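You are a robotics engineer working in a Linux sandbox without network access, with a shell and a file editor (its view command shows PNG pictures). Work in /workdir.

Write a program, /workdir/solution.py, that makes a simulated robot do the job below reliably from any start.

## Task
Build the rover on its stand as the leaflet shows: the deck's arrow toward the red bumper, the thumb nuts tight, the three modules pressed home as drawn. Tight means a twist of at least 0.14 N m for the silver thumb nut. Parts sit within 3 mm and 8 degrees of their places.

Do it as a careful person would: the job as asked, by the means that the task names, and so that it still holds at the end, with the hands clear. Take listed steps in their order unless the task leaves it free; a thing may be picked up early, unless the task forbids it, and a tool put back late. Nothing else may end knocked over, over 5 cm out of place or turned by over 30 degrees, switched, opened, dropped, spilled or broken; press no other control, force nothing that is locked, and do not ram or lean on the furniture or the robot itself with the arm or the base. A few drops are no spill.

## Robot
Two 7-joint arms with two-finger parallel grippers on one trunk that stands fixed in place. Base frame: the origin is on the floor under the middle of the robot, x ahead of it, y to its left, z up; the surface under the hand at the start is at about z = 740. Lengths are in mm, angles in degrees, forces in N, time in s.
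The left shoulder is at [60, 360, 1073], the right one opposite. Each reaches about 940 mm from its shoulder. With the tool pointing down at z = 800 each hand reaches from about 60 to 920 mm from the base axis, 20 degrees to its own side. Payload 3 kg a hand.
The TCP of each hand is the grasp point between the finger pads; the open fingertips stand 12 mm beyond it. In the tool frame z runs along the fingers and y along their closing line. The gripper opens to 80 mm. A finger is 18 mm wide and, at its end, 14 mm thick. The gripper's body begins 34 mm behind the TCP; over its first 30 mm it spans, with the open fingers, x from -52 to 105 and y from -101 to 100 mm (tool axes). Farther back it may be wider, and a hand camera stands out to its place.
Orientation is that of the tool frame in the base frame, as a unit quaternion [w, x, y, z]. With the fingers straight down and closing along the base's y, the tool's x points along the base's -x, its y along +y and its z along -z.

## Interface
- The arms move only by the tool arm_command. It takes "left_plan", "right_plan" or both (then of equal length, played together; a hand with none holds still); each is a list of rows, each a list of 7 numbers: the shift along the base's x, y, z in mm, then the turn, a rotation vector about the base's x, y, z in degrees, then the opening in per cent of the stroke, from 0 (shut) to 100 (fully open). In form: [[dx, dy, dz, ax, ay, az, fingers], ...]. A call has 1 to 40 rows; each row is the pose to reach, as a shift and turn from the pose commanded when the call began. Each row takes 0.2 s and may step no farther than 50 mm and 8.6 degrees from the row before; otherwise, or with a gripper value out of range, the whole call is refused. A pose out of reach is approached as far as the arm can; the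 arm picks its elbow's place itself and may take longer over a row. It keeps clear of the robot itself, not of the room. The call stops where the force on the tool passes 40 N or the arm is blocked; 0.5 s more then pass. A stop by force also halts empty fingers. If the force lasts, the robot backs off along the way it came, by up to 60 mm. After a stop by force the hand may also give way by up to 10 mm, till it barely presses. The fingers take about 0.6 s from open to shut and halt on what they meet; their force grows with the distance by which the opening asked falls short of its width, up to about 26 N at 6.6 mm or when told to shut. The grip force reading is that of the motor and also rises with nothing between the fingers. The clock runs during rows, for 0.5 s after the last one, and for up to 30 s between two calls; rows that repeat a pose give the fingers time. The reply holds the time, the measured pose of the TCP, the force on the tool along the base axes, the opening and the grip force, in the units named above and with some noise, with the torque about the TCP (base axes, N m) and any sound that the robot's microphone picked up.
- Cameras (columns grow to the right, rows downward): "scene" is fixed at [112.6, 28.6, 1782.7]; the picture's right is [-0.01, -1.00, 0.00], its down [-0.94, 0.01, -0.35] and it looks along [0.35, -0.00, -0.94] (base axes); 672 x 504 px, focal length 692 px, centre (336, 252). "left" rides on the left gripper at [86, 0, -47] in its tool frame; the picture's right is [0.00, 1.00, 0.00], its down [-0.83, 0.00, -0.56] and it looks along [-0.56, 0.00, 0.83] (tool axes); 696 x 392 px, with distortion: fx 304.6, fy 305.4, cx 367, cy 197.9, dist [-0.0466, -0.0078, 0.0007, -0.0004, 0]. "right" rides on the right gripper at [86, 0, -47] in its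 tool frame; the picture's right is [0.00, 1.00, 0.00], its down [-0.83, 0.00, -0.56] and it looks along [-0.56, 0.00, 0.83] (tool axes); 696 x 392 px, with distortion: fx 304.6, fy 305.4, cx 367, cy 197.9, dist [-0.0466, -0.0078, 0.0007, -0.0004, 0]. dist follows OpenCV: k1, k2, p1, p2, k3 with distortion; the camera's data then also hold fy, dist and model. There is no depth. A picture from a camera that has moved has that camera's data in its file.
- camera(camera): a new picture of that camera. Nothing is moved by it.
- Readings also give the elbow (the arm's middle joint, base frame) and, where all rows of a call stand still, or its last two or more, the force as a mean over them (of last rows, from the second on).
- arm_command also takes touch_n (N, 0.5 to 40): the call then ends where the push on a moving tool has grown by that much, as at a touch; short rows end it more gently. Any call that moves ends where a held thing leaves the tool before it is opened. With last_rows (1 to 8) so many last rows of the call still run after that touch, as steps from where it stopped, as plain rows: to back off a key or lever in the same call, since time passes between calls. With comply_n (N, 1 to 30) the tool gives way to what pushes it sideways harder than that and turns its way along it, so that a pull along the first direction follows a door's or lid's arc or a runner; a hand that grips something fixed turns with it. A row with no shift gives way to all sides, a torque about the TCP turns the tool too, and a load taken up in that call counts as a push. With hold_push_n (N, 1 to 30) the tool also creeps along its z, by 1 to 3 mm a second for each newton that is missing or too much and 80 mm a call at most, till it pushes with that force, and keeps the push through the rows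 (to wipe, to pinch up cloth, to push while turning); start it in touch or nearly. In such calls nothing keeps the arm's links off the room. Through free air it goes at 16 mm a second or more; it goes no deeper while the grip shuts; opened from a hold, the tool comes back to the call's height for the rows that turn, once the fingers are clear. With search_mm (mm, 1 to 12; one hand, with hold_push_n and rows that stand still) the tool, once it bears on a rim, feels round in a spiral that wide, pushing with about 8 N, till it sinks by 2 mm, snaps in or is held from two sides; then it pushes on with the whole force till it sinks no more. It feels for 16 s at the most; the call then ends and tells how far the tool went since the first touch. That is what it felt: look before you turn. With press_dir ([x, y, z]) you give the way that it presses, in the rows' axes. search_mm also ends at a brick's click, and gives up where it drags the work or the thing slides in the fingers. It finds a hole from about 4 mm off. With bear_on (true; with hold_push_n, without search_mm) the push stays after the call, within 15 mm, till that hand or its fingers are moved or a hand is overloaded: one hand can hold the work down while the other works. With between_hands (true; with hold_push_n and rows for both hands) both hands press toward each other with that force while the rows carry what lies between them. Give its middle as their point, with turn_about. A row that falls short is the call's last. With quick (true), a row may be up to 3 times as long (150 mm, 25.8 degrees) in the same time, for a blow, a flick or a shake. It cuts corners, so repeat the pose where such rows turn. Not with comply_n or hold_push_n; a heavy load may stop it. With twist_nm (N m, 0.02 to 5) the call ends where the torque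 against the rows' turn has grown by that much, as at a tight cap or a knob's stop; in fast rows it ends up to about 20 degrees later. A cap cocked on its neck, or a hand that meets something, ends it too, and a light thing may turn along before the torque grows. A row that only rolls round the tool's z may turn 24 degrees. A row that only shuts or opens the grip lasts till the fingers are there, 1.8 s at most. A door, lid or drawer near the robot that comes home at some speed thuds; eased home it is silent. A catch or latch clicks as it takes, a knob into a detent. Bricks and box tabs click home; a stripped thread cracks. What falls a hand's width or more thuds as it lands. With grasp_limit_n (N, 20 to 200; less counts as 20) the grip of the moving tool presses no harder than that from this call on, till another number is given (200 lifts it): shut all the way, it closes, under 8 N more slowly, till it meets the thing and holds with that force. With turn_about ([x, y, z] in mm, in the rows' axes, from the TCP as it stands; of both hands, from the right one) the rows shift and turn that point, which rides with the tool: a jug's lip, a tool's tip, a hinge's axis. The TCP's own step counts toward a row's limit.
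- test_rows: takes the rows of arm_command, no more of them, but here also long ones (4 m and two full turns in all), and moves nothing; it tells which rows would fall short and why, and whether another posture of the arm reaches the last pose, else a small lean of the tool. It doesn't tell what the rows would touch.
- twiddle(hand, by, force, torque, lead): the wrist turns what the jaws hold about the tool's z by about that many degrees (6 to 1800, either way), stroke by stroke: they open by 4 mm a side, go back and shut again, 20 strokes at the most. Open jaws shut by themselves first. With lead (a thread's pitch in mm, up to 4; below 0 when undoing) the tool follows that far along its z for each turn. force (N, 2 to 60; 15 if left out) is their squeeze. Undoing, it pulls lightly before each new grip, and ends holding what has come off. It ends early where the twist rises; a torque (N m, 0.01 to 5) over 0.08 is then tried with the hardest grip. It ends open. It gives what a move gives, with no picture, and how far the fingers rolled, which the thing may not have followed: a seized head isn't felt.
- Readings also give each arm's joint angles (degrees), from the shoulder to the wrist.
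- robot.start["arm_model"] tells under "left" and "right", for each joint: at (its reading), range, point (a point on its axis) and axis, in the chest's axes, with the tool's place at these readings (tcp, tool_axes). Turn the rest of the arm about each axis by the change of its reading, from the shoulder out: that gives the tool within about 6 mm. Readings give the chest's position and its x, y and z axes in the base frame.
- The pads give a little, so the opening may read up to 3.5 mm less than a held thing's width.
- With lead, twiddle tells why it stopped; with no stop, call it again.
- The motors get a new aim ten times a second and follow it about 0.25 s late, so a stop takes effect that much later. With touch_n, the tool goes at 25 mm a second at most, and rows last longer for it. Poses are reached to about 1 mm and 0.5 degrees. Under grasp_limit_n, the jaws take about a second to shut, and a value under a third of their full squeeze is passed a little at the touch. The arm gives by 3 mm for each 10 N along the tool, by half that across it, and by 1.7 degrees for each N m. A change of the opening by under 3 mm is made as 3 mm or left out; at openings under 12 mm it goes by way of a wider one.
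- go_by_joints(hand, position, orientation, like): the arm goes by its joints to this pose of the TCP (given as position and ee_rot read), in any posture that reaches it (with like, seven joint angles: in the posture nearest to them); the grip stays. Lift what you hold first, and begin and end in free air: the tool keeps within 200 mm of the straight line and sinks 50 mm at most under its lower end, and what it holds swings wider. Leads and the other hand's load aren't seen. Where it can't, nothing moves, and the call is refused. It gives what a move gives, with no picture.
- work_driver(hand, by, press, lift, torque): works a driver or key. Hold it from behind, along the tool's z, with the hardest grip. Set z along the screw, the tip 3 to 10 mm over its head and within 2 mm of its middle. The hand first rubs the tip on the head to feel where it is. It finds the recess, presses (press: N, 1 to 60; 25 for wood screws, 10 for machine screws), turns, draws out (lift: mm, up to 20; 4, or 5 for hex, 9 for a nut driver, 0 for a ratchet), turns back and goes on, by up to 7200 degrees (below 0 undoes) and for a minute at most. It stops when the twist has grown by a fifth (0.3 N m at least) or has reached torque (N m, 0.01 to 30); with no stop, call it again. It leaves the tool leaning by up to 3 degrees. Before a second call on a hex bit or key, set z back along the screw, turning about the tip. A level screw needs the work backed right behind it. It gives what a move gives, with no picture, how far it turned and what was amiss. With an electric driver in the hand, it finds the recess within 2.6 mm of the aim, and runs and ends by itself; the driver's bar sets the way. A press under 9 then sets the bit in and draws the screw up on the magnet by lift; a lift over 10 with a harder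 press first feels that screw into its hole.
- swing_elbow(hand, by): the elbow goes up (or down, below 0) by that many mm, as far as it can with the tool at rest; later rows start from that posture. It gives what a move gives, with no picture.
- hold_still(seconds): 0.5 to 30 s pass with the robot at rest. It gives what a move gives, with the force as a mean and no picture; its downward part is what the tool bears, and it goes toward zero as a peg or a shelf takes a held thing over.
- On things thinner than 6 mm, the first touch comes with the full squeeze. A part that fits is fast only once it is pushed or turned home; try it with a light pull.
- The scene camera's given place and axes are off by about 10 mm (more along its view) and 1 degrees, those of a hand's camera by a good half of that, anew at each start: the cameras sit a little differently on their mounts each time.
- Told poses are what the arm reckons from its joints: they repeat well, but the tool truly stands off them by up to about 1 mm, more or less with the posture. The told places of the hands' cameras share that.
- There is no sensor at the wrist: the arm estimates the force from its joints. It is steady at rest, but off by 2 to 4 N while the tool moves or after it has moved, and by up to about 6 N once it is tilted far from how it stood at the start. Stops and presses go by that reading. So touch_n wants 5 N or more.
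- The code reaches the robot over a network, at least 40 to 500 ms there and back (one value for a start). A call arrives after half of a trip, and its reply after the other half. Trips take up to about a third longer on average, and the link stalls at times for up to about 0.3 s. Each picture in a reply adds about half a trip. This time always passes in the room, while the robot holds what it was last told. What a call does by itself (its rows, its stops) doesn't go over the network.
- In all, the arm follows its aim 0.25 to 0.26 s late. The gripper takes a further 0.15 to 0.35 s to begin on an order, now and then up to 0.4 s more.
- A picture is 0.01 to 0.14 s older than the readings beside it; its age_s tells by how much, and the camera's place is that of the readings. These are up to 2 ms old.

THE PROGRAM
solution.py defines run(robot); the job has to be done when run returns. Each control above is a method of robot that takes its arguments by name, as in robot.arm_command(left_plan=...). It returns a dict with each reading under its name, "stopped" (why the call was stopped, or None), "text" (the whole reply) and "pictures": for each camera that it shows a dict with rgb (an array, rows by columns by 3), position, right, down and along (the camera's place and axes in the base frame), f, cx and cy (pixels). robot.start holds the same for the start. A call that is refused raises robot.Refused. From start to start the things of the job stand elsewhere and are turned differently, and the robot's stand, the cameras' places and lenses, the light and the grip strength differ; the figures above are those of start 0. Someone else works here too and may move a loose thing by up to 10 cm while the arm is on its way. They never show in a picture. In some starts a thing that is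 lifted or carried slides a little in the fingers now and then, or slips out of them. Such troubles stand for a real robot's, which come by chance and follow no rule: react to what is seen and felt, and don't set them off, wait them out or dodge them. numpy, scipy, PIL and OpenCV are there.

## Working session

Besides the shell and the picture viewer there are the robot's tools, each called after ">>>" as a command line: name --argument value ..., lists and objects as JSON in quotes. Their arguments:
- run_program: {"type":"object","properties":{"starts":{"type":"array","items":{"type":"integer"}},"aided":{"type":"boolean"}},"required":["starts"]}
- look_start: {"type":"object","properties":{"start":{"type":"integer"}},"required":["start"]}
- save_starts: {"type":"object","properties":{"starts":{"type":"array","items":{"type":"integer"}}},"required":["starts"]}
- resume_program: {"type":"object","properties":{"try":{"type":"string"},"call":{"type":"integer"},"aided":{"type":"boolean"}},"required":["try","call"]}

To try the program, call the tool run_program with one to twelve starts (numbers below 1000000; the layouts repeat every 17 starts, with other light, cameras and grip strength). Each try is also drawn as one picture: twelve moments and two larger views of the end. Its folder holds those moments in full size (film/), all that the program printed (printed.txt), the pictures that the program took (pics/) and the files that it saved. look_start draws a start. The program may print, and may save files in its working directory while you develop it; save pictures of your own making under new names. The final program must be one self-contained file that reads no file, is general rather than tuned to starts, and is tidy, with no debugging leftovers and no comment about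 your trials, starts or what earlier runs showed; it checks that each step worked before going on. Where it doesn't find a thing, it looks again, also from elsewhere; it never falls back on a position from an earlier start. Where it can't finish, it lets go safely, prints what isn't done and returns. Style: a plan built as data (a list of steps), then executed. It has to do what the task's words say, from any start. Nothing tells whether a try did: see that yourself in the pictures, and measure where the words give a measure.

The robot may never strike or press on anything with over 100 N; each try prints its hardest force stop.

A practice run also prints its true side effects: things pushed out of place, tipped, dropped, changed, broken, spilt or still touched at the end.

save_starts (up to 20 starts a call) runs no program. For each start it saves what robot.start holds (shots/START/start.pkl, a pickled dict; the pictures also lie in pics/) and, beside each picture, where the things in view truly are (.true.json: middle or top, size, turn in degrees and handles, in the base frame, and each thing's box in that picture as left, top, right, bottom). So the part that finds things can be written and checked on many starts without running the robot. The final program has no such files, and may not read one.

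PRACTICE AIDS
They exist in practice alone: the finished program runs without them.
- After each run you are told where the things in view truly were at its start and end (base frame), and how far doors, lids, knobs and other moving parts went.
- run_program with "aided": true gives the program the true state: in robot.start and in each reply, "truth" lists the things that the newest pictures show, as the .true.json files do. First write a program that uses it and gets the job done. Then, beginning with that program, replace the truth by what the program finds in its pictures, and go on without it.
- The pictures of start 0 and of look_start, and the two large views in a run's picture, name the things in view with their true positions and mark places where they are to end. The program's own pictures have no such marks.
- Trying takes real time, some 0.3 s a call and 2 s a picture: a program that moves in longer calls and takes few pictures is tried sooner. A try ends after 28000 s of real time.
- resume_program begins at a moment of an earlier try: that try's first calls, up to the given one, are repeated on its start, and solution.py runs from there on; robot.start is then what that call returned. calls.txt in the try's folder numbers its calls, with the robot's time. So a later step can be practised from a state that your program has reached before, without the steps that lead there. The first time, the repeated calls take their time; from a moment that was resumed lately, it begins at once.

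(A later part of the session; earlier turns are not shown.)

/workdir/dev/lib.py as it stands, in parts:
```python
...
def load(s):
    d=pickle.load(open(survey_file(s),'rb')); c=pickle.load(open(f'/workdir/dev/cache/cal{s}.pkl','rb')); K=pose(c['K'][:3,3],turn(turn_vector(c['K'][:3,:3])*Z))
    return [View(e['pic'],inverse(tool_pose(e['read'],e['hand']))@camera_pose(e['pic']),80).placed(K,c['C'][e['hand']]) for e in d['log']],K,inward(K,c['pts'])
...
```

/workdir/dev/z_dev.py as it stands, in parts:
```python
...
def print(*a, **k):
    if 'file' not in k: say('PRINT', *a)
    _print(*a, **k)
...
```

```bash
cd /workdir/dev; python - <<'E'
import pickle
T=pickle.load(open('/workdir/runs/024_start107/truth.pkl','rb'))
last={}
for n,tr in T:
    for t in tr:
        nm=t['name']
        if any(k in nm for k in ('deck','chassis','sonar','range','board')):
            c=[round(x) for x in t['centre']]
            key=(tuple(c),round(t.get('tilt',0)),round(t.get('yaw',0)))
            if nm not in last or max(abs(a-b) for a,b in zip(last[nm][0],c))>1.5 or abs(last[nm][1]-key[1])>1:
                print(n,nm,key); last[nm]=key
E
grep -n "STEP" /workdir/runs/024_start107/log.txt | tail -12 | cut -c1-150
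```

```text
1 deck spacer ((420, -177, 760), 0, 1)
1 deck spacer ((504, -330, 760), 0, -33)
1 deck spacer ((527, -247, 760), 0, 69)
1 deck spacer ((626, -447, 760), 0, -179)
1 rover deck ((628, -323, 781), 0, -90)
2 deck spacer ((420, -177, 760), 0, 1)
2 deck spacer ((504, -330, 760), 0, -33)
2 deck spacer ((527, -247, 760), 0, 69)
2 deck spacer ((626, -447, 760), 0, -179)
3 deck spacer ((420, -177, 760), 0, 1)
3 deck spacer ((504, -330, 760), 0, -33)
3 deck spacer ((527, -247, 760), 0, 69)
3 deck spacer ((626, -447, 760), 0, -179)
4 deck spacer ((420, -177, 760), 0, 1)
4 deck spacer ((504, -330, 760), 0, -33)
4 deck spacer ((527, -247, 760), 0, 69)
4 deck spacer ((626, -447, 760), 0, -179)
5 deck spacer ((420, -177, 760), 0, 1)
5 deck spacer ((504, -330, 760), 0, -33)
5 deck spacer ((527, -247, 760), 0, 69)
5 deck spacer ((626, -447, 760), 0, -179)
6 deck spacer ((420, -177, 760), 0, 1)
6 deck spacer ((504, -330, 760), 0, -33)
6 deck spacer ((527, -247, 760), 0, 69)
6 deck spacer ((626, -447, 760), 0, -179)
7 deck spacer ((420, -177, 760), 0, 1)
7 deck spacer ((504, -330, 760), 0, -33)
7 deck spacer ((527, -247, 760), 0, 69)
7 deck spacer ((626, -447, 760), 0, -179)
8 deck spacer ((420, -177, 760), 0, 1)
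8 deck spacer ((504, -330, 760), 0, -33)
8 deck spacer ((527, -247, 760), 0, 69)
8 deck spacer ((626, -447, 760), 0, -179)
9 deck spacer ((420, -177, 760), 0, 1)
9 deck spacer ((504, -330, 760), 0, -33)
9 deck spacer ((527, -247, 760), 0, 69)
9 deck spacer ((626, -447, 760), 0, -179)
10 deck spacer ((420, -177, 760), 0, 1)
10 deck spacer ((504, -330, 760), 0, -33)
10 deck spacer ((527, -247, 760), 0, 69)
10 deck spacer ((626, -447, 760), 0, -179)
11 deck spacer ((420, -177, 760), 0, 1)
11 deck spacer ((504, -330, 760), 0, -33)
11 deck spacer ((527, -247, 760), 0, 69)
11 deck spacer ((626, -447, 760), 0, -179)
12 deck spacer ((420, -177, 760), 0, 1)
12 deck spacer ((504, -330, 760), 0, -33)
12 deck spacer ((527, -247, 760), 0, 69)
12 deck spacer ((626, -447, 760), 0, -179)
13 deck spacer ((420, -177, 760), 0, 1)
13 deck spacer ((504, -330, 760), 0, -33)
13 deck spacer ((527, -247, 760), 0, 69)
13 deck spacer ((626, -447, 760), 0, -179)
14 deck spacer ((420, -177, 760), 0, 1)
14 deck spacer ((504, -330, 760), 0, -33)
14 deck spacer ((527, -247, 760), 0, 69)
14 deck spacer ((626, -447, 760), 0, -179)
15 deck spacer ((420, -177, 760), 0, 1)
15 deck spacer ((504, -330, 760), 0, -33)
15 deck spacer ((527, -247, 760), 0, 69)
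15 deck spacer ((626, -447, 760), 0, -179)
16 deck spacer ((420, -177, 760), 0, 1)
16 deck spacer ((504, -330, 760), 0, -33)
16 deck spacer ((527, -247, 760), 0, 69)
16 deck spacer ((626, -447, 760), 0, -179)
17 deck spacer ((420, -177, 760), 0, 1)
17 deck spacer ((504, -330, 760), 0, -33)
17 deck spacer ((527, -247, 760), 0, 69)
17 deck spacer ((626, -447, 760), 0, -179)
18 deck spacer ((420, -177, 760), 0, 1)
18 deck spacer ((504, -330, 760), 0, -33)
18 deck spacer ((527, -247, 760), 0, 69)
18 deck spacer ((626, -447, 760), 0, -179)
19 deck spacer ((420, -177, 760), 0, 1)
19 deck spacer ((504, -330, 760), 0, -33)
19 deck spacer ((527, -247, 760), 0, 69)
19 deck spacer ((626, -447, 760), 0, -179)
20 deck spacer ((420, -177, 760), 0, 1)
20 deck spacer ((504, -330, 760), 0, -33)
20 deck spacer ((527, -247, 760), 0, 69)
20 deck spacer ((626, -447, 760), 0, -179)
21 deck spacer ((420, -177, 760), 0, 1)
21 deck spacer ((504, -330, 760), 0, -33)
21 deck spacer ((527, -247, 760), 0, 69)
21 deck spacer ((626, -447, 760), 0, -179)
22 deck spacer ((420, -177, 760), 0, 1)
22 deck spacer ((504, -330, 760), 0, -33)
22 deck spacer ((527, -247, 760), 0, 69)
22 deck spacer ((626, -447, 760), 0, -179)
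23 deck spacer ((420, -177, 760), 0, 1)
23 deck spacer ((504, -330, 760), 0, -33)
23 deck spacer ((527, -247, 760), 0, 69)
23 deck spacer ((626, -447, 760), 0, -179)
24 deck spacer ((420, -177, 760), 0, 1)
24 deck spacer ((504, -330, 760), 0, -33)
24 deck spacer ((527, -247, 760), 0, 69)
24 deck spacer ((626, -447, 760), 0, -179)
25 deck spacer ((420, -177, 760), 0, 1)
25 deck spacer ((504, -330, 760), 0, -33)
25 deck spacer ((527, -247, 760), 0, 69)
25 deck spacer ((626, -447, 760), 0, -179)
26 deck spacer ((420, -177, 760), 0, 1)
26 deck spacer ((504, -330, 760), 0, -33)
26 deck spacer ((527, -247, 760), 0, 69)
26 deck spacer ((626, -447, 760), 0, -179)
27 deck spacer ((420, -177, 760), 0, 1)
27 deck spacer ((504, -330, 760), 0, -33)
27 deck spacer ((527, -247, 760), 0, 69)
27 deck spacer ((626, -447, 760), 0, -179)
28 deck spacer ((420, -177, 760), 0, 1)
28 deck spacer ((504, -330, 760), 0, -33)
28 deck spacer ((527, -247, 760), 0, 69)
28 deck spacer ((626, -447, 760), 0, -179)
29 deck spacer ((420, -177, 760), 0, 1)
29 deck spacer ((504, -330, 760), 0, -33)
29 deck spacer ((527, -247, 760), 0, 69)
29 deck spacer ((626, -447, 760), 0, -179)
30 deck spacer ((420, -177, 760), 0, 1)
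30 deck spacer ((504, -330, 760), 0, -33)
30 deck spacer ((527, -247, 760), 0, 69)
30 deck spacer ((626, -447, 760), 0, -179)
31 deck spacer ((420, -177, 760), 0, 1)
31 deck spacer ((504, -330, 760), 0, -33)
31 deck spacer ((527, -247, 760), 0, 69)
31 deck spacer ((626, -447, 760), 0, -179)
32 deck spacer ((420, -177, 760), 0, 1)
32 deck spacer ((504, -330, 760), 0, -33)
32 deck spacer ((527, -247, 760), 0, 69)
32 deck spacer ((626, -447, 760), 0, -179)
33 deck spacer ((420, -177, 760), 0, 1)
33 deck spacer ((504, -330, 760), 0, -33)
33 deck spacer ((527, -247, 760), 0, 69)
33 deck spacer ((626, -447, 760), 0, -179)
34 deck spacer ((420, -177, 760), 0, 1)
34 deck spacer ((504, -330, 760), 0, -33)
34 deck spacer ((527, -247, 760), 0, 69)
34 deck spacer ((626, -447, 760), 0, -179)
35 deck spacer ((420, -177, 760), 0, 1)
35 deck spacer ((504, -330, 760), 0, -33)
35 deck spacer ((527, -247, 760), 0, 69)
35 deck spacer ((626, -447, 760), 0, -179)
36 deck spacer ((420, -177, 760), 0, 1)
36 deck spacer ((504, -330, 760), 0, -33)
36 deck spacer ((527, -247, 760), 0, 69)
36 deck spacer ((626, -447, 760), 0, -179)
37 deck spacer ((420, -177, 760), 0, 1)
37 deck spacer ((504, -330, 760), 0, -33)
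37 deck spacer ((527, -247, 760), 0, 69)
37 deck spacer ((626, -447, 760), 0, -179)
38 deck spacer ((420, -177, 760), 0, 1)
38 deck spacer ((504, -330, 760), 0, -33)
38 deck spacer ((527, -247, 760), 0, 69)
38 deck spacer ((626, -447, 760), 0, -179)
39 deck spacer ((420, -177, 760), 0, 1)
39 deck spacer ((504, -330, 760), 0, -33)
39 deck spacer ((527, -247, 760), 0, 69)
39 deck spacer ((626, -447, 760), 0, -179)
40 deck spacer ((420, -177, 760), 0, 1)
40 deck spacer ((504, -330, 760), 0, -33)
40 deck spacer ((527, -247, 760), 0, 69)
40 deck spacer ((626, -447, 760), 0, -179)
41 deck spacer ((420, -177, 760), 0, 1)
41 deck spacer ((504, -330, 760), 0, -33)
41 deck spacer ((527, -247, 760), 0, 69)
41 deck spacer ((626, -447, 760), 0, -179)
42 deck spacer ((420, -177, 760), 0, 1)
42 deck spacer ((504, -330, 760), 0, -33)
42 deck spacer ((527, -247, 760), 0, 69)
42 deck spacer ((626, -447, 760), 0, -179)
43 deck spacer ((420, -177, 760), 0, 1)
43 deck spacer ((504, -330, 760), 0, -33)
43 deck spacer ((527, -247, 760), 0, 69)
43 deck spacer ((626, -447, 760), 0, -179)
44 deck spacer ((420, -177, 760), 0, 1)
44 deck spacer ((504, -330, 760), 0, -33)
44 deck spacer ((527, -247, 760), 0, 69)
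44 deck spacer ((626, -447, 760), 0, -179)
45 deck spacer ((420, -177, 760), 0, 1)
45 deck spacer ((504, -330, 760), 0, -33)
45 deck spacer ((527, -247, 760), 0, 69)
45 deck spacer ((626, -447, 760), 0, -179)
46 deck spacer ((420, -177, 760), 0, 1)
46 deck spacer ((504, -330, 760), 0, -33)
46 deck spacer ((527, -247, 760), 0, 69)
46 deck spacer ((626, -447, 760), 0, -179)
47 deck spacer ((420, -177, 760), 0, 1)
47 deck spacer ((504, -330, 760), 0, -33)
47 deck spacer ((527, -247, 760), 0, 69)
47 deck spacer ((626, -447, 760), 0, -179)
48 deck spacer ((420, -177, 760), 0, 1)
48 deck spacer ((504, -330, 760), 0, -33)
48 deck spacer ((527, -247, 760), 0, 69)
48 deck spacer ((626, -447, 760), 0, -179)
49 deck spacer ((420, -177, 760), 0, 1)
49 deck spacer ((504, -330, 760), 0, -33)
49 deck spacer ((527, -247, 760), 0, 69)
49 deck spacer ((626, -447, 760), 0, -179)
50 deck spacer ((420, -177, 760), 0, 1)
50 deck spacer ((504, -330, 760), 0, -33)
50 deck spacer ((527, -247, 760), 0, 69)
50 deck spacer ((626, -447, 760), 0, -179)
51 deck spacer ((420, -177, 760), 0, 1)
51 deck spacer ((504, -330, 760), 0, -33)
51 deck spacer ((527, -247, 760), 0, 69)
51 deck spacer ((626, -447, 760), 0, -179)
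52 deck spacer ((420, -177, 760), 0, 1)
52 deck spacer ((504, -330, 760), 0, -33)
52 deck spacer ((527, -247, 760), 0, 69)
52 deck spacer ((626, -447, 760), 0, -179)
53 deck spacer ((420, -177, 760), 0, 1)
53 deck spacer ((504, -330, 760), 0, -33)
53 deck spacer ((527, -247, 760), 0, 69)
53 deck spacer ((626, -447, 760), 0, -179)
54 deck spacer ((420, -177, 760), 0, 1)
54 deck spacer ((504, -330, 760), 0, -33)
54 deck spacer ((527, -247, 760), 0, 69)
54 deck spacer ((626, -447, 760), 0, -179)
55 deck spacer ((420, -177, 760), 0, 1)
55 deck spacer ((504, -330, 760), 0, -33)
55 deck spacer ((527, -247, 760), 0, 69)
55 deck spacer ((626, -447, 760), 0, -179)
56 deck spacer ((420, -177, 760), 0, 1)
56 deck spacer ((504, -330, 760), 0, -33)
56 deck spacer ((527, -247, 760), 0, 69)
56 deck spacer ((626, -447, 760), 0, -179)
57 deck spacer ((420, -177, 760), 0, 1)
57 deck spacer ((504, -330, 760), 0, -33)
57 deck spacer ((527, -247, 760), 0, 69)
57 deck spacer ((626, -447, 760), 0, -179)
58 deck spacer ((420, -177, 760), 0, 1)
58 deck spacer ((504, -330, 760), 0, -33)
58 deck spacer ((527, -247, 760), 0, 69)
58 deck spacer ((626, -447, 760), 0, -179)
59 deck spacer ((420, -177, 760), 0, 1)
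59 deck spacer ((504, -330, 760), 0, -33)
59 deck spacer ((527, -247, 760), 0, 69)
59 deck spacer ((626, -447, 760), 0, -179)
60 deck spacer ((420, -177, 760), 0, 1)
60 deck spacer ((504, -330, 760), 0, -33)
60 deck spacer ((527, -247, 760), 0, 69)
60 deck spacer ((626, -447, 760), 0, -179)
61 deck spacer ((420, -177, 760), 0, 1)
61 deck spacer ((504, -330, 760), 0, -33)
61 deck spacer ((527, -247, 760), 0, 69)
61 deck spacer ((626, -447, 760), 0, -179)
62 deck spacer ((420, -177, 760), 0, 1)
62 deck spacer ((504, -330, 760), 0, -33)
62 deck spacer ((527, -247, 760), 0, 69)
62 deck spacer ((626, -447, 760), 0, -179)
63 deck spacer ((420, -177, 760), 0, 1)
63 deck spacer ((504, -330, 760), 0, -33)
63 deck spacer ((527, -247, 760), 0, 69)
63 deck spacer ((626, -447, 760), 0, -179)
64 deck spacer ((420, -177, 760), 0, 1)
64 deck spacer ((504, -330, 760), 0, -33)
64 deck spacer ((527, -247, 760), 0, 69)
64 deck spacer ((626, -447, 760), 0, -179)
65 deck spacer ((420, -177, 760), 0, 1)
65 deck spacer ((504, -330, 760), 0, -33)
65 deck spacer ((527, -247, 760), 0, 69)
65 deck spacer ((626, -447, 760), 0, -179)
66 deck spacer ((420, -177, 760), 0, 1)
66 deck spacer ((504, -330, 760), 0, -33)
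66 deck spacer ((527, -247, 760), 0, 69)
66 deck spacer ((626, -447, 760), 0, -179)
67 deck spacer ((420, -177, 760), 0, 1)
67 deck spacer ((504, -330, 760), 0, -33)
67 deck spacer ((527, -247, 760), 0, 69)
67 deck spacer ((626, -447, 760), 0, -179)
68 deck spacer ((420, -177, 760), 0, 1)
68 deck spacer ((504, -330, 760), 0, -33)
68 deck spacer ((527, -247, 760), 0, 69)
68 deck spacer ((626, -447, 760), 0, -179)
69 deck spacer ((420, -177, 760), 0, 1)
69 deck spacer ((504, -330, 760), 0, -33)
69 deck spacer ((527, -247, 760), 0, 69)
69 deck spacer ((626, -447, 760), 0, -179)
70 deck spacer ((420, -177, 760), 0, 1)
70 deck spacer ((504, -330, 760), 0, -33)
70 deck spacer ((527, -247, 760), 0, 69)
70 deck spacer ((626, -447, 760), 0, -179)
71 deck spacer ((420, -177, 760), 0, 1)
71 deck spacer ((504, -330, 760), 0, -33)
71 deck spacer ((527, -247, 760), 0, 69)
71 deck spacer ((626, -447, 760), 0, -179)
72 deck spacer ((420, -177, 760), 0, 1)
72 deck spacer ((504, -330, 760), 0, -33)
72 deck spacer ((527, -247, 760), 0, 69)
72 deck spacer ((626, -447, 760), 0, -179)
73 deck spacer ((420, -177, 760), 0, 1)
73 deck spacer ((504, -330, 760), 0, -33)
73 deck spacer ((527, -247, 760), 0, 69)
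73 deck spacer ((626, -447, 760), 0, -179)
74 deck spacer ((420, -177, 760), 0, 1)
74 deck spacer ((504, -330, 760), 0, -33)
74 deck spacer ((527, -247, 760), 0, 69)
74 deck spacer ((626, -447, 760), 0, -179)
75 deck spacer ((420, -177, 760), 0, 1)
75 deck spacer ((504, -330, 760), 0, -33)
75 deck spacer ((527, -247, 760), 0, 69)
75 deck spacer ((626, -447, 760), 0, -179)
76 deck spacer ((420, -177, 760), 0, 1)
76 deck spacer ((504, -330, 760), 0, -33)
76 deck spacer ((527, -247, 760), 0, 69)
76 deck spacer ((626, -447, 760), 0, -179)
77 deck spacer ((420, -177, 760), 0, 1)
77 deck spacer ((504, -330, 760), 0, -33)
77 deck spacer ((527, -247, 760), 0, 69)
77 deck spacer ((626, -447, 760), 0, -179)
78 deck spacer ((420, -177, 760), 0, 1)
78 deck spacer ((504, -330, 760), 0, -33)
78 deck spacer ((527, -247, 760), 0, 69)
78 deck spacer ((626, -447, 760), 0, -179)
79 deck spacer ((420, -177, 760), 0, 1)
79 deck spacer ((504, -330, 760), 0, -33)
79 deck spacer ((527, -247, 760), 0, 69)
79 deck spacer ((626, -447, 760), 0, -179)
80 deck spacer ((420, -177, 760), 0, 1)
80 deck spacer ((504, -330, 760), 0, -33)
80 deck spacer ((527, -247, 760), 0, 69)
80 deck spacer ((626, -447, 760), 0, -179)
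81 deck spacer ((420, -177, 760), 0, 1)
81 deck spacer ((504, -330, 760), 0, -33)
81 deck spacer ((527, -247, 760), 0, 69)
81 deck spacer ((626, -447, 760), 0, -179)
82 deck spacer ((420, -177, 760), 0, 1)
82 deck spacer ((504, -330, 760), 0, -33)
82 deck spacer ((527, -247, 760), 0, 69)
82 deck spacer ((626, -447, 760), 0, -179)
83 deck spacer ((420, -177, 760), 0, 1)
83 deck spacer ((504, -330, 760), 0, -33)
83 deck spacer ((527, -247, 760), 0, 69)
83 deck spacer ((626, -447, 760), 0, -179)
84 deck spacer ((420, -177, 760), 0, 1)
84 deck spacer ((504, -330, 760), 0, -33)
84 deck spacer ((527, -247, 760), 0, 69)
85 deck spacer ((420, -177, 760), 0, 1)
85 deck spacer ((504, -330, 760), 0, -33)
85 deck spacer ((527, -247, 760), 0, 69)
86 deck spacer ((420, -177, 760), 0, 1)
86 deck spacer ((504, -330, 760), 0, -33)
86 deck spacer ((527, -247, 760), 0, 69)
87 deck spacer ((420, -177, 760), 0, 1)
87 deck spacer ((504, -330, 760), 0, -33)
87 deck spacer ((527, -247, 760), 0, 69)
87 rover chassis ((608, -73, 794), 0, -90)
88 deck spacer ((420, -177, 760), 0, 1)
88 deck spacer ((504, -330, 760), 0, -33)
88 deck spacer ((527, -247, 760), 0, 69)
89 deck spacer ((420, -177, 760), 0, 1)
89 deck spacer ((504, -330, 760), 0, -33)
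89 deck spacer ((527, -247, 760), 0, 69)
90 deck spacer ((420, -177, 760), 0, 1)
90 deck spacer ((504, -330, 760), 0, -33)
90 deck spacer ((527, -247, 760), 0, 69)
91 deck spacer ((420, -177, 760), 0, 1)
91 deck spacer ((504, -330, 760), 0, -33)
91 deck spacer ((527, -247, 760), 0, 69)
92 deck spacer ((420, -177, 760), 0, 1)
92 deck spacer ((504, -330, 760), 0, -33)
92 deck spacer ((527, -247, 760), 0, 69)
93 deck spacer ((420, -177, 760), 0, 1)
93 deck spacer ((504, -330, 760), 0, -33)
< truncated lines 364-7853 >
...4, 802), 0, 146)
2186 deck spacer ((649, -95, 802), 0, -18)
2186 deck spacer ((578, -14, 802), 0, 143)
2186 deck spacer ((650, -15, 802), 0, 131)
2186 deck spacer ((577, -94, 802), 0, 146)
2187 deck spacer ((649, -95, 802), 0, -18)
2187 deck spacer ((578, -14, 802), 0, 143)
2187 deck spacer ((650, -15, 802), 0, 131)
2187 deck spacer ((577, -94, 802), 0, 146)
2188 deck spacer ((649, -95, 802), 0, -18)
2188 deck spacer ((578, -14, 802), 0, 143)
2188 deck spacer ((650, -15, 802), 0, 131)
2188 deck spacer ((577, -94, 802), 0, 146)
2189 deck spacer ((649, -95, 802), 0, -18)
2189 deck spacer ((578, -14, 802), 0, 143)
2189 deck spacer ((650, -15, 802), 0, 131)
2189 deck spacer ((577, -94, 802), 0, 146)
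2190 deck spacer ((649, -95, 802), 0, -18)
2190 deck spacer ((578, -14, 802), 0, 143)
2190 deck spacer ((650, -15, 802), 0, 131)
2190 deck spacer ((577, -94, 802), 0, 146)
2191 deck spacer ((649, -95, 802), 0, -18)
2191 deck spacer ((578, -14, 802), 0, 143)
2191 deck spacer ((650, -15, 802), 0, 131)
2191 deck spacer ((577, -94, 802), 0, 146)
2192 deck spacer ((649, -95, 802), 0, -18)
2192 deck spacer ((578, -14, 802), 0, 143)
2192 deck spacer ((650, -15, 802), 0, 131)
2192 deck spacer ((577, -94, 802), 0, 146)
2193 deck spacer ((649, -95, 802), 0, -18)
2193 deck spacer ((578, -14, 802), 0, 143)
2193 deck spacer ((650, -15, 802), 0, 131)
2193 deck spacer ((577, -94, 802), 0, 146)
2194 deck spacer ((649, -95, 802), 0, -18)
2194 deck spacer ((578, -14, 802), 0, 143)
2194 deck spacer ((650, -15, 802), 0, 131)
2194 deck spacer ((577, -94, 802), 0, 146)
2195 deck spacer ((649, -95, 802), 0, -18)
2195 deck spacer ((578, -14, 802), 0, 143)
2195 deck spacer ((650, -15, 802), 0, 131)
2195 deck spacer ((577, -94, 802), 0, 146)
2196 deck spacer ((649, -95, 802), 0, -18)
2196 deck spacer ((578, -14, 802), 0, 143)
2196 deck spacer ((650, -15, 802), 0, 131)
2196 deck spacer ((577, -94, 802), 0, 146)
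2197 deck spacer ((649, -95, 802), 0, -18)
2197 deck spacer ((578, -14, 802), 0, 143)
2197 deck spacer ((650, -15, 802), 0, 131)
2197 deck spacer ((577, -94, 802), 0, 146)
2198 deck spacer ((649, -95, 802), 0, -18)
2198 deck spacer ((578, -14, 802), 0, 143)
2198 deck spacer ((650, -15, 802), 0, 131)
2198 deck spacer ((577, -94, 802), 0, 146)
2199 deck spacer ((649, -95, 802), 0, -18)
2199 deck spacer ((578, -14, 802), 0, 143)
2199 deck spacer ((650, -15, 802), 0, 131)
2199 deck spacer ((577, -94, 802), 0, 146)
2200 deck spacer ((649, -95, 802), 0, -18)
2200 deck spacer ((578, -14, 802), 0, 143)
2200 deck spacer ((650, -15, 802), 0, 131)
2200 deck spacer ((577, -94, 802), 0, 146)
2201 deck spacer ((649, -95, 802), 0, -18)
2201 deck spacer ((578, -14, 802), 0, 143)
2201 deck spacer ((650, -15, 802), 0, 131)
2201 deck spacer ((577, -94, 802), 0, 146)
2202 deck spacer ((649, -95, 802), 0, -18)
2202 deck spacer ((578, -14, 802), 0, 143)
2202 deck spacer ((650, -15, 802), 0, 131)
2202 deck spacer ((577, -94, 802), 0, 146)
2203 deck spacer ((649, -95, 802), 0, -18)
2203 deck spacer ((578, -14, 802), 0, 143)
2203 deck spacer ((650, -15, 802), 0, 131)
2203 deck spacer ((577, -94, 802), 0, 146)
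2204 deck spacer ((649, -95, 802), 0, -18)
2204 deck spacer ((578, -14, 802), 0, 143)
2204 deck spacer ((650, -15, 802), 0, 131)
2204 deck spacer ((577, -94, 802), 0, 146)
2205 deck spacer ((649, -95, 802), 0, -18)
2205 deck spacer ((578, -14, 802), 0, 143)
2205 deck spacer ((650, -15, 802), 0, 131)
2205 deck spacer ((577, -94, 802), 0, 146)
2206 deck spacer ((649, -95, 802), 0, -18)
2206 deck spacer ((578, -14, 802), 0, 143)
2206 deck spacer ((650, -15, 802), 0, 131)
2206 deck spacer ((577, -94, 802), 0, 146)
2207 deck spacer ((649, -95, 802), 0, -18)
2207 deck spacer ((578, -14, 802), 0, 143)
2207 deck spacer ((650, -15, 802), 0, 131)
2207 deck spacer ((577, -94, 802), 0, 146)
2208 deck spacer ((649, -95, 802), 0, -18)
2208 deck spacer ((578, -14, 802), 0, 143)
2208 deck spacer ((650, -15, 802), 0, 131)
2208 deck spacer ((577, -94, 802), 0, 146)
2209 deck spacer ((649, -95, 802), 0, -18)
2209 deck spacer ((578, -14, 802), 0, 143)
2209 deck spacer ((650, -15, 802), 0, 131)
2209 deck spacer ((577, -94, 802), 0, 146)
2210 deck spacer ((649, -95, 802), 0, -18)
2210 deck spacer ((578, -14, 802), 0, 143)
2210 deck spacer ((650, -15, 802), 0, 131)
2210 deck spacer ((577, -94, 802), 0, 146)
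2211 deck spacer ((649, -95, 802), 0, -18)
2211 deck spacer ((578, -14, 802), 0, 143)
2211 deck spacer ((650, -15, 802), 0, 131)
2211 deck spacer ((577, -94, 802), 0, 146)
2212 deck spacer ((649, -95, 802), 0, -18)
2212 deck spacer ((578, -14, 802), 0, 143)
2212 deck spacer ((650, -15, 802), 0, 131)
2212 deck spacer ((577, -94, 802), 0, 146)
2213 deck spacer ((649, -95, 802), 0, -18)
2213 deck spacer ((578, -14, 802), 0, 143)
2213 deck spacer ((650, -15, 802), 0, 131)
2213 deck spacer ((577, -94, 802), 0, 146)
2214 deck spacer ((649, -95, 802), 0, -18)
2214 deck spacer ((578, -14, 802), 0, 143)
2214 deck spacer ((650, -15, 802), 0, 131)
2214 deck spacer ((577, -94, 802), 0, 146)
2215 deck spacer ((649, -95, 802), 0, -18)
2215 deck spacer ((578, -14, 802), 0, 143)
2215 deck spacer ((650, -15, 802), 0, 131)
2215 deck spacer ((577, -94, 802), 0, 146)
2216 deck spacer ((649, -95, 802), 0, -18)
2216 deck spacer ((578, -14, 802), 0, 143)
2216 deck spacer ((650, -15, 802), 0, 131)
2216 deck spacer ((577, -94, 802), 0, 146)
2217 deck spacer ((649, -95, 802), 0, -18)
2217 deck spacer ((578, -14, 802), 0, 143)
2217 deck spacer ((650, -15, 802), 0, 131)
2217 deck spacer ((577, -94, 802), 0, 146)
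2218 deck spacer ((649, -95, 802), 0, -18)
2218 deck spacer ((578, -14, 802), 0, 143)
2218 deck spacer ((650, -15, 802), 0, 131)
2218 deck spacer ((577, -94, 802), 0, 146)
2219 deck spacer ((649, -95, 802), 0, -18)
2219 deck spacer ((578, -14, 802), 0, 143)
2219 deck spacer ((650, -15, 802), 0, 131)
2219 deck spacer ((577, -94, 802), 0, 146)
2220 deck spacer ((649, -95, 802), 0, -18)
2220 deck spacer ((578, -14, 802), 0, 143)
2220 deck spacer ((650, -15, 802), 0, 131)
2220 deck spacer ((577, -94, 802), 0, 146)
2221 deck spacer ((649, -95, 802), 0, -18)
2221 deck spacer ((578, -14, 802), 0, 143)
2221 deck spacer ((650, -15, 802), 0, 131)
2221 deck spacer ((577, -94, 802), 0, 146)
2222 deck spacer ((649, -95, 802), 0, -18)
2222 deck spacer ((578, -14, 802), 0, 143)
2222 deck spacer ((650, -15, 802), 0, 131)
2222 deck spacer ((577, -94, 802), 0, 146)
2223 deck spacer ((649, -95, 802), 0, -18)
2223 deck spacer ((578, -14, 802), 0, 143)
2223 deck spacer ((650, -15, 802), 0, 131)
2223 deck spacer ((577, -94, 802), 0, 146)
2224 deck spacer ((649, -95, 802), 0, -18)
2224 deck spacer ((578, -14, 802), 0, 143)
2224 deck spacer ((650, -15, 802), 0, 131)
2224 deck spacer ((577, -94, 802), 0, 146)
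2225 deck spacer ((649, -95, 802), 0, -18)
2225 deck spacer ((578, -14, 802), 0, 143)
2225 deck spacer ((650, -15, 802), 0, 131)
2225 deck spacer ((577, -94, 802), 0, 146)
2226 deck spacer ((649, -95, 802), 0, -18)
2226 deck spacer ((578, -14, 802), 0, 143)
2226 deck spacer ((650, -15, 802), 0, 131)
2226 deck spacer ((577, -94, 802), 0, 146)
2227 deck spacer ((649, -95, 802), 0, -18)
2227 deck spacer ((578, -14, 802), 0, 143)
2227 deck spacer ((650, -15, 802), 0, 131)
2227 deck spacer ((577, -94, 802), 0, 146)
2228 deck spacer ((649, -95, 802), 0, -18)
2228 deck spacer ((578, -14, 802), 0, 143)
2228 deck spacer ((650, -15, 802), 0, 131)
2228 deck spacer ((577, -94, 802), 0, 146)
2229 deck spacer ((649, -95, 802), 0, -18)
2229 deck spacer ((578, -14, 802), 0, 143)
2229 deck spacer ((650, -15, 802), 0, 131)
2229 deck spacer ((577, -94, 802), 0, 146)
2230 deck spacer ((649, -95, 802), 0, -18)
2230 deck spacer ((578, -14, 802), 0, 143)
2230 deck spacer ((650, -15, 802), 0, 131)
2230 deck spacer ((577, -94, 802), 0, 146)
2231 deck spacer ((649, -95, 802), 0, -18)
2231 deck spacer ((578, -14, 802), 0, 143)
2231 deck spacer ((650, -15, 802), 0, 131)
2231 deck spacer ((577, -94, 802), 0, 146)
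2232 deck spacer ((649, -95, 802), 0, -18)
2232 deck spacer ((578, -14, 802), 0, 143)
2232 deck spacer ((650, -15, 802), 0, 131)
2232 deck spacer ((577, -94, 802), 0, 146)
2233 deck spacer ((649, -95, 802), 0, -18)
2233 deck spacer ((578, -14, 802), 0, 143)
2233 deck spacer ((650, -15, 802), 0, 131)
2233 deck spacer ((577, -94, 802), 0, 146)
2234 deck spacer ((649, -95, 802), 0, -18)
2234 deck spacer ((578, -14, 802), 0, 143)
2234 deck spacer ((650, -15, 802), 0, 131)
2234 deck spacer ((577, -94, 802), 0, 146)
2235 deck spacer ((649, -95, 802), 0, -18)
2235 deck spacer ((578, -14, 802), 0, 143)
2235 deck spacer ((650, -15, 802), 0, 131)
2235 deck spacer ((577, -94, 802), 0, 146)
2236 deck spacer ((649, -95, 802), 0, -18)
2236 deck spacer ((578, -14, 802), 0, 143)
2236 deck spacer ((650, -15, 802), 0, 131)
2236 deck spacer ((577, -94, 802), 0, 146)
2237 deck spacer ((649, -95, 802), 0, -18)
2237 deck spacer ((578, -14, 802), 0, 143)
2237 deck spacer ((650, -15, 802), 0, 131)
2237 deck spacer ((577, -94, 802), 0, 146)
2238 deck spacer ((649, -95, 802), 0, -18)
2238 deck spacer ((578, -14, 802), 0, 143)
2238 deck spacer ((650, -15, 802), 0, 131)
2238 deck spacer ((577, -94, 802), 0, 146)
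2239 deck spacer ((649, -95, 802), 0, -18)
2239 deck spacer ((578, -14, 802), 0, 143)
2239 deck spacer ((650, -15, 802), 0, 131)
2239 deck spacer ((577, -94, 802), 0, 146)
2240 deck spacer ((649, -95, 802), 0, -18)
2240 deck spacer ((578, -14, 802), 0, 143)
2240 deck spacer ((650, -15, 802), 0, 131)
2240 deck spacer ((577, -94, 802), 0, 146)
2241 deck spacer ((649, -95, 802), 0, -18)
2241 deck spacer ((578, -14, 802), 0, 143)
2241 deck spacer ((650, -15, 802), 0, 131)
2241 deck spacer ((577, -94, 802), 0, 146)
2242 deck spacer ((649, -95, 802), 0, -18)
2242 deck spacer ((578, -14, 802), 0, 143)
2242 deck spacer ((650, -15, 802), 0, 131)
2242 deck spacer ((577, -94, 802), 0, 146)
2243 deck spacer ((649, -95, 802), 0, -18)
2243 deck spacer ((578, -14, 802), 0, 143)
2243 deck spacer ((650, -15, 802), 0, 131)
2243 deck spacer ((577, -94, 802), 0, 146)
2244 deck spacer ((649, -95, 802), 0, -18)
2244 deck spacer ((578, -14, 802), 0, 143)
2244 deck spacer ((650, -15, 802), 0, 131)
2244 deck spacer ((577, -94, 802), 0, 146)
2245 deck spacer ((649, -95, 802), 0, -18)
2245 deck spacer ((578, -14, 802), 0, 143)
2245 deck spacer ((650, -15, 802), 0, 131)
2245 deck spacer ((577, -94, 802), 0, 146)
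2246 deck spacer ((649, -95, 802), 0, -18)
2246 deck spacer ((578, -14, 802), 0, 143)
2246 deck spacer ((650, -15, 802), 0, 131)
2246 deck spacer ((577, -94, 802), 0, 146)
2247 deck spacer ((649, -95, 802), 0, -18)
2247 deck spacer ((578, -14, 802), 0, 143)
2247 deck spacer ((650, -15, 802), 0, 131)
2247 deck spacer ((577, -94, 802), 0, 146)
2248 deck spacer ((649, -95, 802), 0, -18)
2248 deck spacer ((578, -14, 802), 0, 143)
2248 deck spacer ((650, -15, 802), 0, 131)
2248 deck spacer ((577, -94, 802), 0, 146)
2249 deck spacer ((649, -95, 802), 0, -18)
2249 deck spacer ((578, -14, 802), 0, 143)
2249 deck spacer ((650, -15, 802), 0, 131)
2249 deck spacer ((577, -94, 802), 0, 146)
2250 deck spacer ((649, -95, 802), 0, -18)
2250 deck spacer ((578, -14, 802), 0, 143)
2250 deck spacer ((650, -15, 802), 0, 131)
2250 deck spacer ((577, -94, 802), 0, 146)
2251 deck spacer ((649, -95, 802), 0, -18)
2251 deck spacer ((578, -14, 802), 0, 143)
2251 deck spacer ((650, -15, 802), 0, 131)
2251 deck spacer ((577, -94, 802), 0, 146)
2252 deck spacer ((649, -95, 802), 0, -18)
2252 deck spacer ((578, -14, 802), 0, 143)
2252 deck spacer ((650, -15, 802), 0, 131)
2252 deck spacer ((577, -94, 802), 0, 146)
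2253 deck spacer ((649, -95, 802), 0, -18)
2253 deck spacer ((578, -14, 802), 0, 143)
2253 deck spacer ((650, -15, 802), 0, 131)
2253 deck spacer ((577, -94, 802), 0, 146)
2254 deck spacer ((649, -95, 802), 0, -18)
2254 deck spacer ((578, -14, 802), 0, 143)
2254 deck spacer ((650, -15, 802), 0, 131)
2254 deck spacer ((577, -94, 802), 0, 146)
2255 deck spacer ((649, -95, 802), 0, -18)
2255 deck spacer ((578, -14, 802), 0, 143)
2255 deck spacer ((650, -15, 802), 0, 131)
2255 deck spacer ((577, -94, 802), 0, 146)
2256 deck spacer ((649, -95, 802), 0, -18)
2256 deck spacer ((578, -14, 802), 0, 143)
2256 deck spacer ((650, -15, 802), 0, 131)
2256 deck spacer ((577, -94, 802), 0, 146)
2257 deck spacer ((649, -95, 802), 0, -18)
2257 deck spacer ((578, -14, 802), 0, 143)
2257 deck spacer ((650, -15, 802), 0, 131)
2257 deck spacer ((577, -94, 802), 0, 146)
2258 deck spacer ((649, -95, 802), 0, -18)
2258 deck spacer ((578, -14, 802), 0, 143)
2258 deck spacer ((650, -15, 802), 0, 131)
2258 deck spacer ((577, -94, 802), 0, 146)
2259 deck spacer ((649, -95, 802), 0, -18)
2259 deck spacer ((578, -14, 802), 0, 143)
2259 deck spacer ((650, -15, 802), 0, 131)
2259 deck spacer ((577, -94, 802), 0, 146)
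2260 deck spacer ((649, -95, 802), 0, -18)
2260 deck spacer ((578, -14, 802), 0, 143)
2260 deck spacer ((650, -15, 802), 0, 131)
2260 deck spacer ((577, -94, 802), 0, 146)
2261 deck spacer ((649, -95, 802), 0, -18)
2261 deck spacer ((578, -14, 802), 0, 143)
2261 deck spacer ((650, -15, 802), 0, 131)
2261 deck spacer ((577, -94, 802), 0, 146)
2262 deck spacer ((649, -95, 802), 0, -18)
2262 deck spacer ((578, -14, 802), 0, 143)
2262 deck spacer ((650, -15, 802), 0, 131)
2262 deck spacer ((577, -94, 802), 0, 146)
2263 deck spacer ((649, -95, 802), 0, -18)
2263 deck spacer ((578, -14, 802), 0, 143)
2263 deck spacer ((650, -15, 802), 0, 131)
2263 deck spacer ((577, -94, 802), 0, 146)
2264 deck spacer ((649, -95, 802), 0, -18)
2264 deck spacer ((578, -14, 802), 0, 143)
2264 deck spacer ((650, -15, 802), 0, 131)
2264 deck spacer ((577, -94, 802), 0, 146)
2265 deck spacer ((649, -95, 802), 0, -18)
2265 deck spacer ((578, -14, 802), 0, 143)
2265 deck spacer ((650, -15, 802), 0, 131)
2265 deck spacer ((577, -94, 802), 0, 146)
2266 deck spacer ((649, -95, 802), 0, -18)
2266 deck spacer ((578, -14, 802), 0, 143)
2266 deck spacer ((650, -15, 802), 0, 131)
2266 deck spacer ((577, -94, 802), 0, 146)
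2267 deck spacer ((649, -95, 802), 0, -18)
2267 deck spacer ((578, -14, 802), 0, 143)
2267 deck spacer ((650, -15, 802), 0, 131)
2267 deck spacer ((577, -94, 802), 0, 146)
768:#501 STEP 15 tighten the rear left thumb nut sim 695 real 869 cpu 59
847:#566 STEP 16 place the front left thumb nut sim 819 real 1107 cpu 60
935:#634 STEP 17 tighten the front left thumb nut sim 918 real 1218 cpu 64
1029:#711 STEP 18 place the rear right thumb nut sim 1056 real 1503 cpu 66
1088:#748 STEP 19 tighten the rear right thumb nut sim 1103 real 1570 cpu 68
1279:#900 STEP 20 place the front right thumb nut sim 1346 real 2043 cpu 71
1361:#948 STEP 21 tighten the front right thumb nut sim 1439 real 2163 cpu 95
1445:#1017 STEP 22 place the controller sim 1569 real 2431 cpu 96
1498:#1052 STEP 23 press the controller sim 1618 real 2519 cpu 98
1499:#1052 STEP 24 place the motor driver sim 1618 real 2519 cpu 98
1556:#1091 STEP 25 press the motor driver sim 1668 real 2632 cpu 100
1557:#1091 STEP 26 place the range sensor sim 1668 real 2632 cpu 100
```

```bash
cd /workdir/dev; cat > tr.py <<'E'
import pickle,sys
# python tr.py RUN/START name [from] [to] : changes of one uniquely named thing
r,s=sys.argv[1].split('/')
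T=pickle.load(open(f'/workdir/runs/{int(r):03d}_start{s}/truth.pkl','rb'))
a=int(sys.argv[3]) if len(sys.argv)>3 else 0
b=int(sys.argv[4]) if len(sys.argv)>4 else 10**9
last=None;k=0
for n,tr in T:
    if not a<=n<=b: continue
    ts=[t for t in tr if sys.argv[2] in t['name']]
    if len(ts)!=1: continue
    t=ts[0]
    v=[round(x,1) for x in t['centre']]+[round(t.get('tilt',0),1),round(t.get('yaw',0),1)]
    if last is None or max(abs(p-q) for p,q in zip(last,v))>1.0:
        k+=1
        if k<=45: print(n,v)
        last=v
E
python tr.py 24/107 "rover chassis" | head -45; echo; grep -n "PRINT\|TAKE" /workdir/runs/024_start107/log.txt | tail -22 | cut -c1-170
```

```text
87 [608.0, -73.0, 794.0, 0, -90.0]
1086 [608.0, -73.0, 796.0, 1, -90.0]
1089 [608.0, -73.0, 794.0, 0, -90.0]
1315 [614.0, -59.0, 802.0, 0, -91.0]

881:#601 TAKE thumb nut (164.3,-86.9,13.2 t4) right c1.1 w21 op35/35 11/15 -> (40.0,36.0,79.0 t0)
1030:#711 TAKE thumb nut (-174.2,-193.9,13.8 t1) right c0.5 w21 op35/35 1/0 -> (-40.0,-36.0,79.0 t0)
1280:#900 TAKE thumb nut (-218.8,-206.7,10.3 t91) right c3.5 w21 op35/35 25/28 -> (-80.0,-145.0,14.1 t40)
1311:#920 TAKE thumb nut (-80.1,-145.5,14.0 t0) right c0.3 w21 op35/35 0/0 -> (40.0,-36.0,79.0 t0)
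1446:#1017 TAKE controller (318.8,-164.0,17.6 t1) right c0.2 w21 op35/35 8/7 -> (80.0,-0.0,80.4 t0)
1500:#1052 TAKE motor driver (230.4,-53.1,17.6 t31) right c0.6 w40 op54/54 16/15 -> (-78.0,0.0,81.0 t0)
1558:#1091 TAKE range sensor (414.8,-105.2,6.8 t92) right c6.5 w46 op60/60 2/0 -> (-63.0,-167.7,14.0 t90)
1591:#1112 TAKE range sensor (-63.1,-167.7,14.0 t90) right c4.1 w46 op60/60 45/45 -> (0.0,-0.0,120.0 t0)
1599:#1118 PRINT place the range sensor: the range sensor lies otherwise than it seemed
1609:#1129 TAKE range sensor (-62.7,-167.3,13.2 t93) right c7.6 w46 op60/60 5/0 -> (-82.1,-168.4,14.0 t90)
1641:#1148 TAKE range sensor (-81.7,-168.6,14.0 t90) right c4.3 w46 op60/60 45/45 -> (0.0,-0.0,120.0 t0)
1736:#1204 PRINT place the range sensor: the range sensor doesn't sit in its place
1745:#1214 TAKE range sensor (1.6,-0.6,122.8 t7) right c0.0 w46 op60/60 1/8 -> (0.0,0.0,120.0 t0)
1827:#1269 PRINT place the range sensor: the range sensor isn't where it was
2021:#1438 PRINT place the range sensor: no range sensor lies where a hand can take it
2058:#1479 PRINT place the range sensor: no range sensor lies where a hand can take it
2264:#1643 PRINT place the range sensor: no range sensor lies where a hand can take it
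2469:#1800 PRINT place the range sensor: no range sensor lies where a hand can take it
2670:#1955 PRINT place the range sensor: no range sensor lies where a hand can take it
2872:#2110 PRINT place the range sensor: no range sensor lies where a hand can take it
3082:#2265 PRINT place the range sensor: no range sensor lies where a hand can take it
3083:#2265 PRINT Not done: place the range sensor, press the range sensor, check the rover
```

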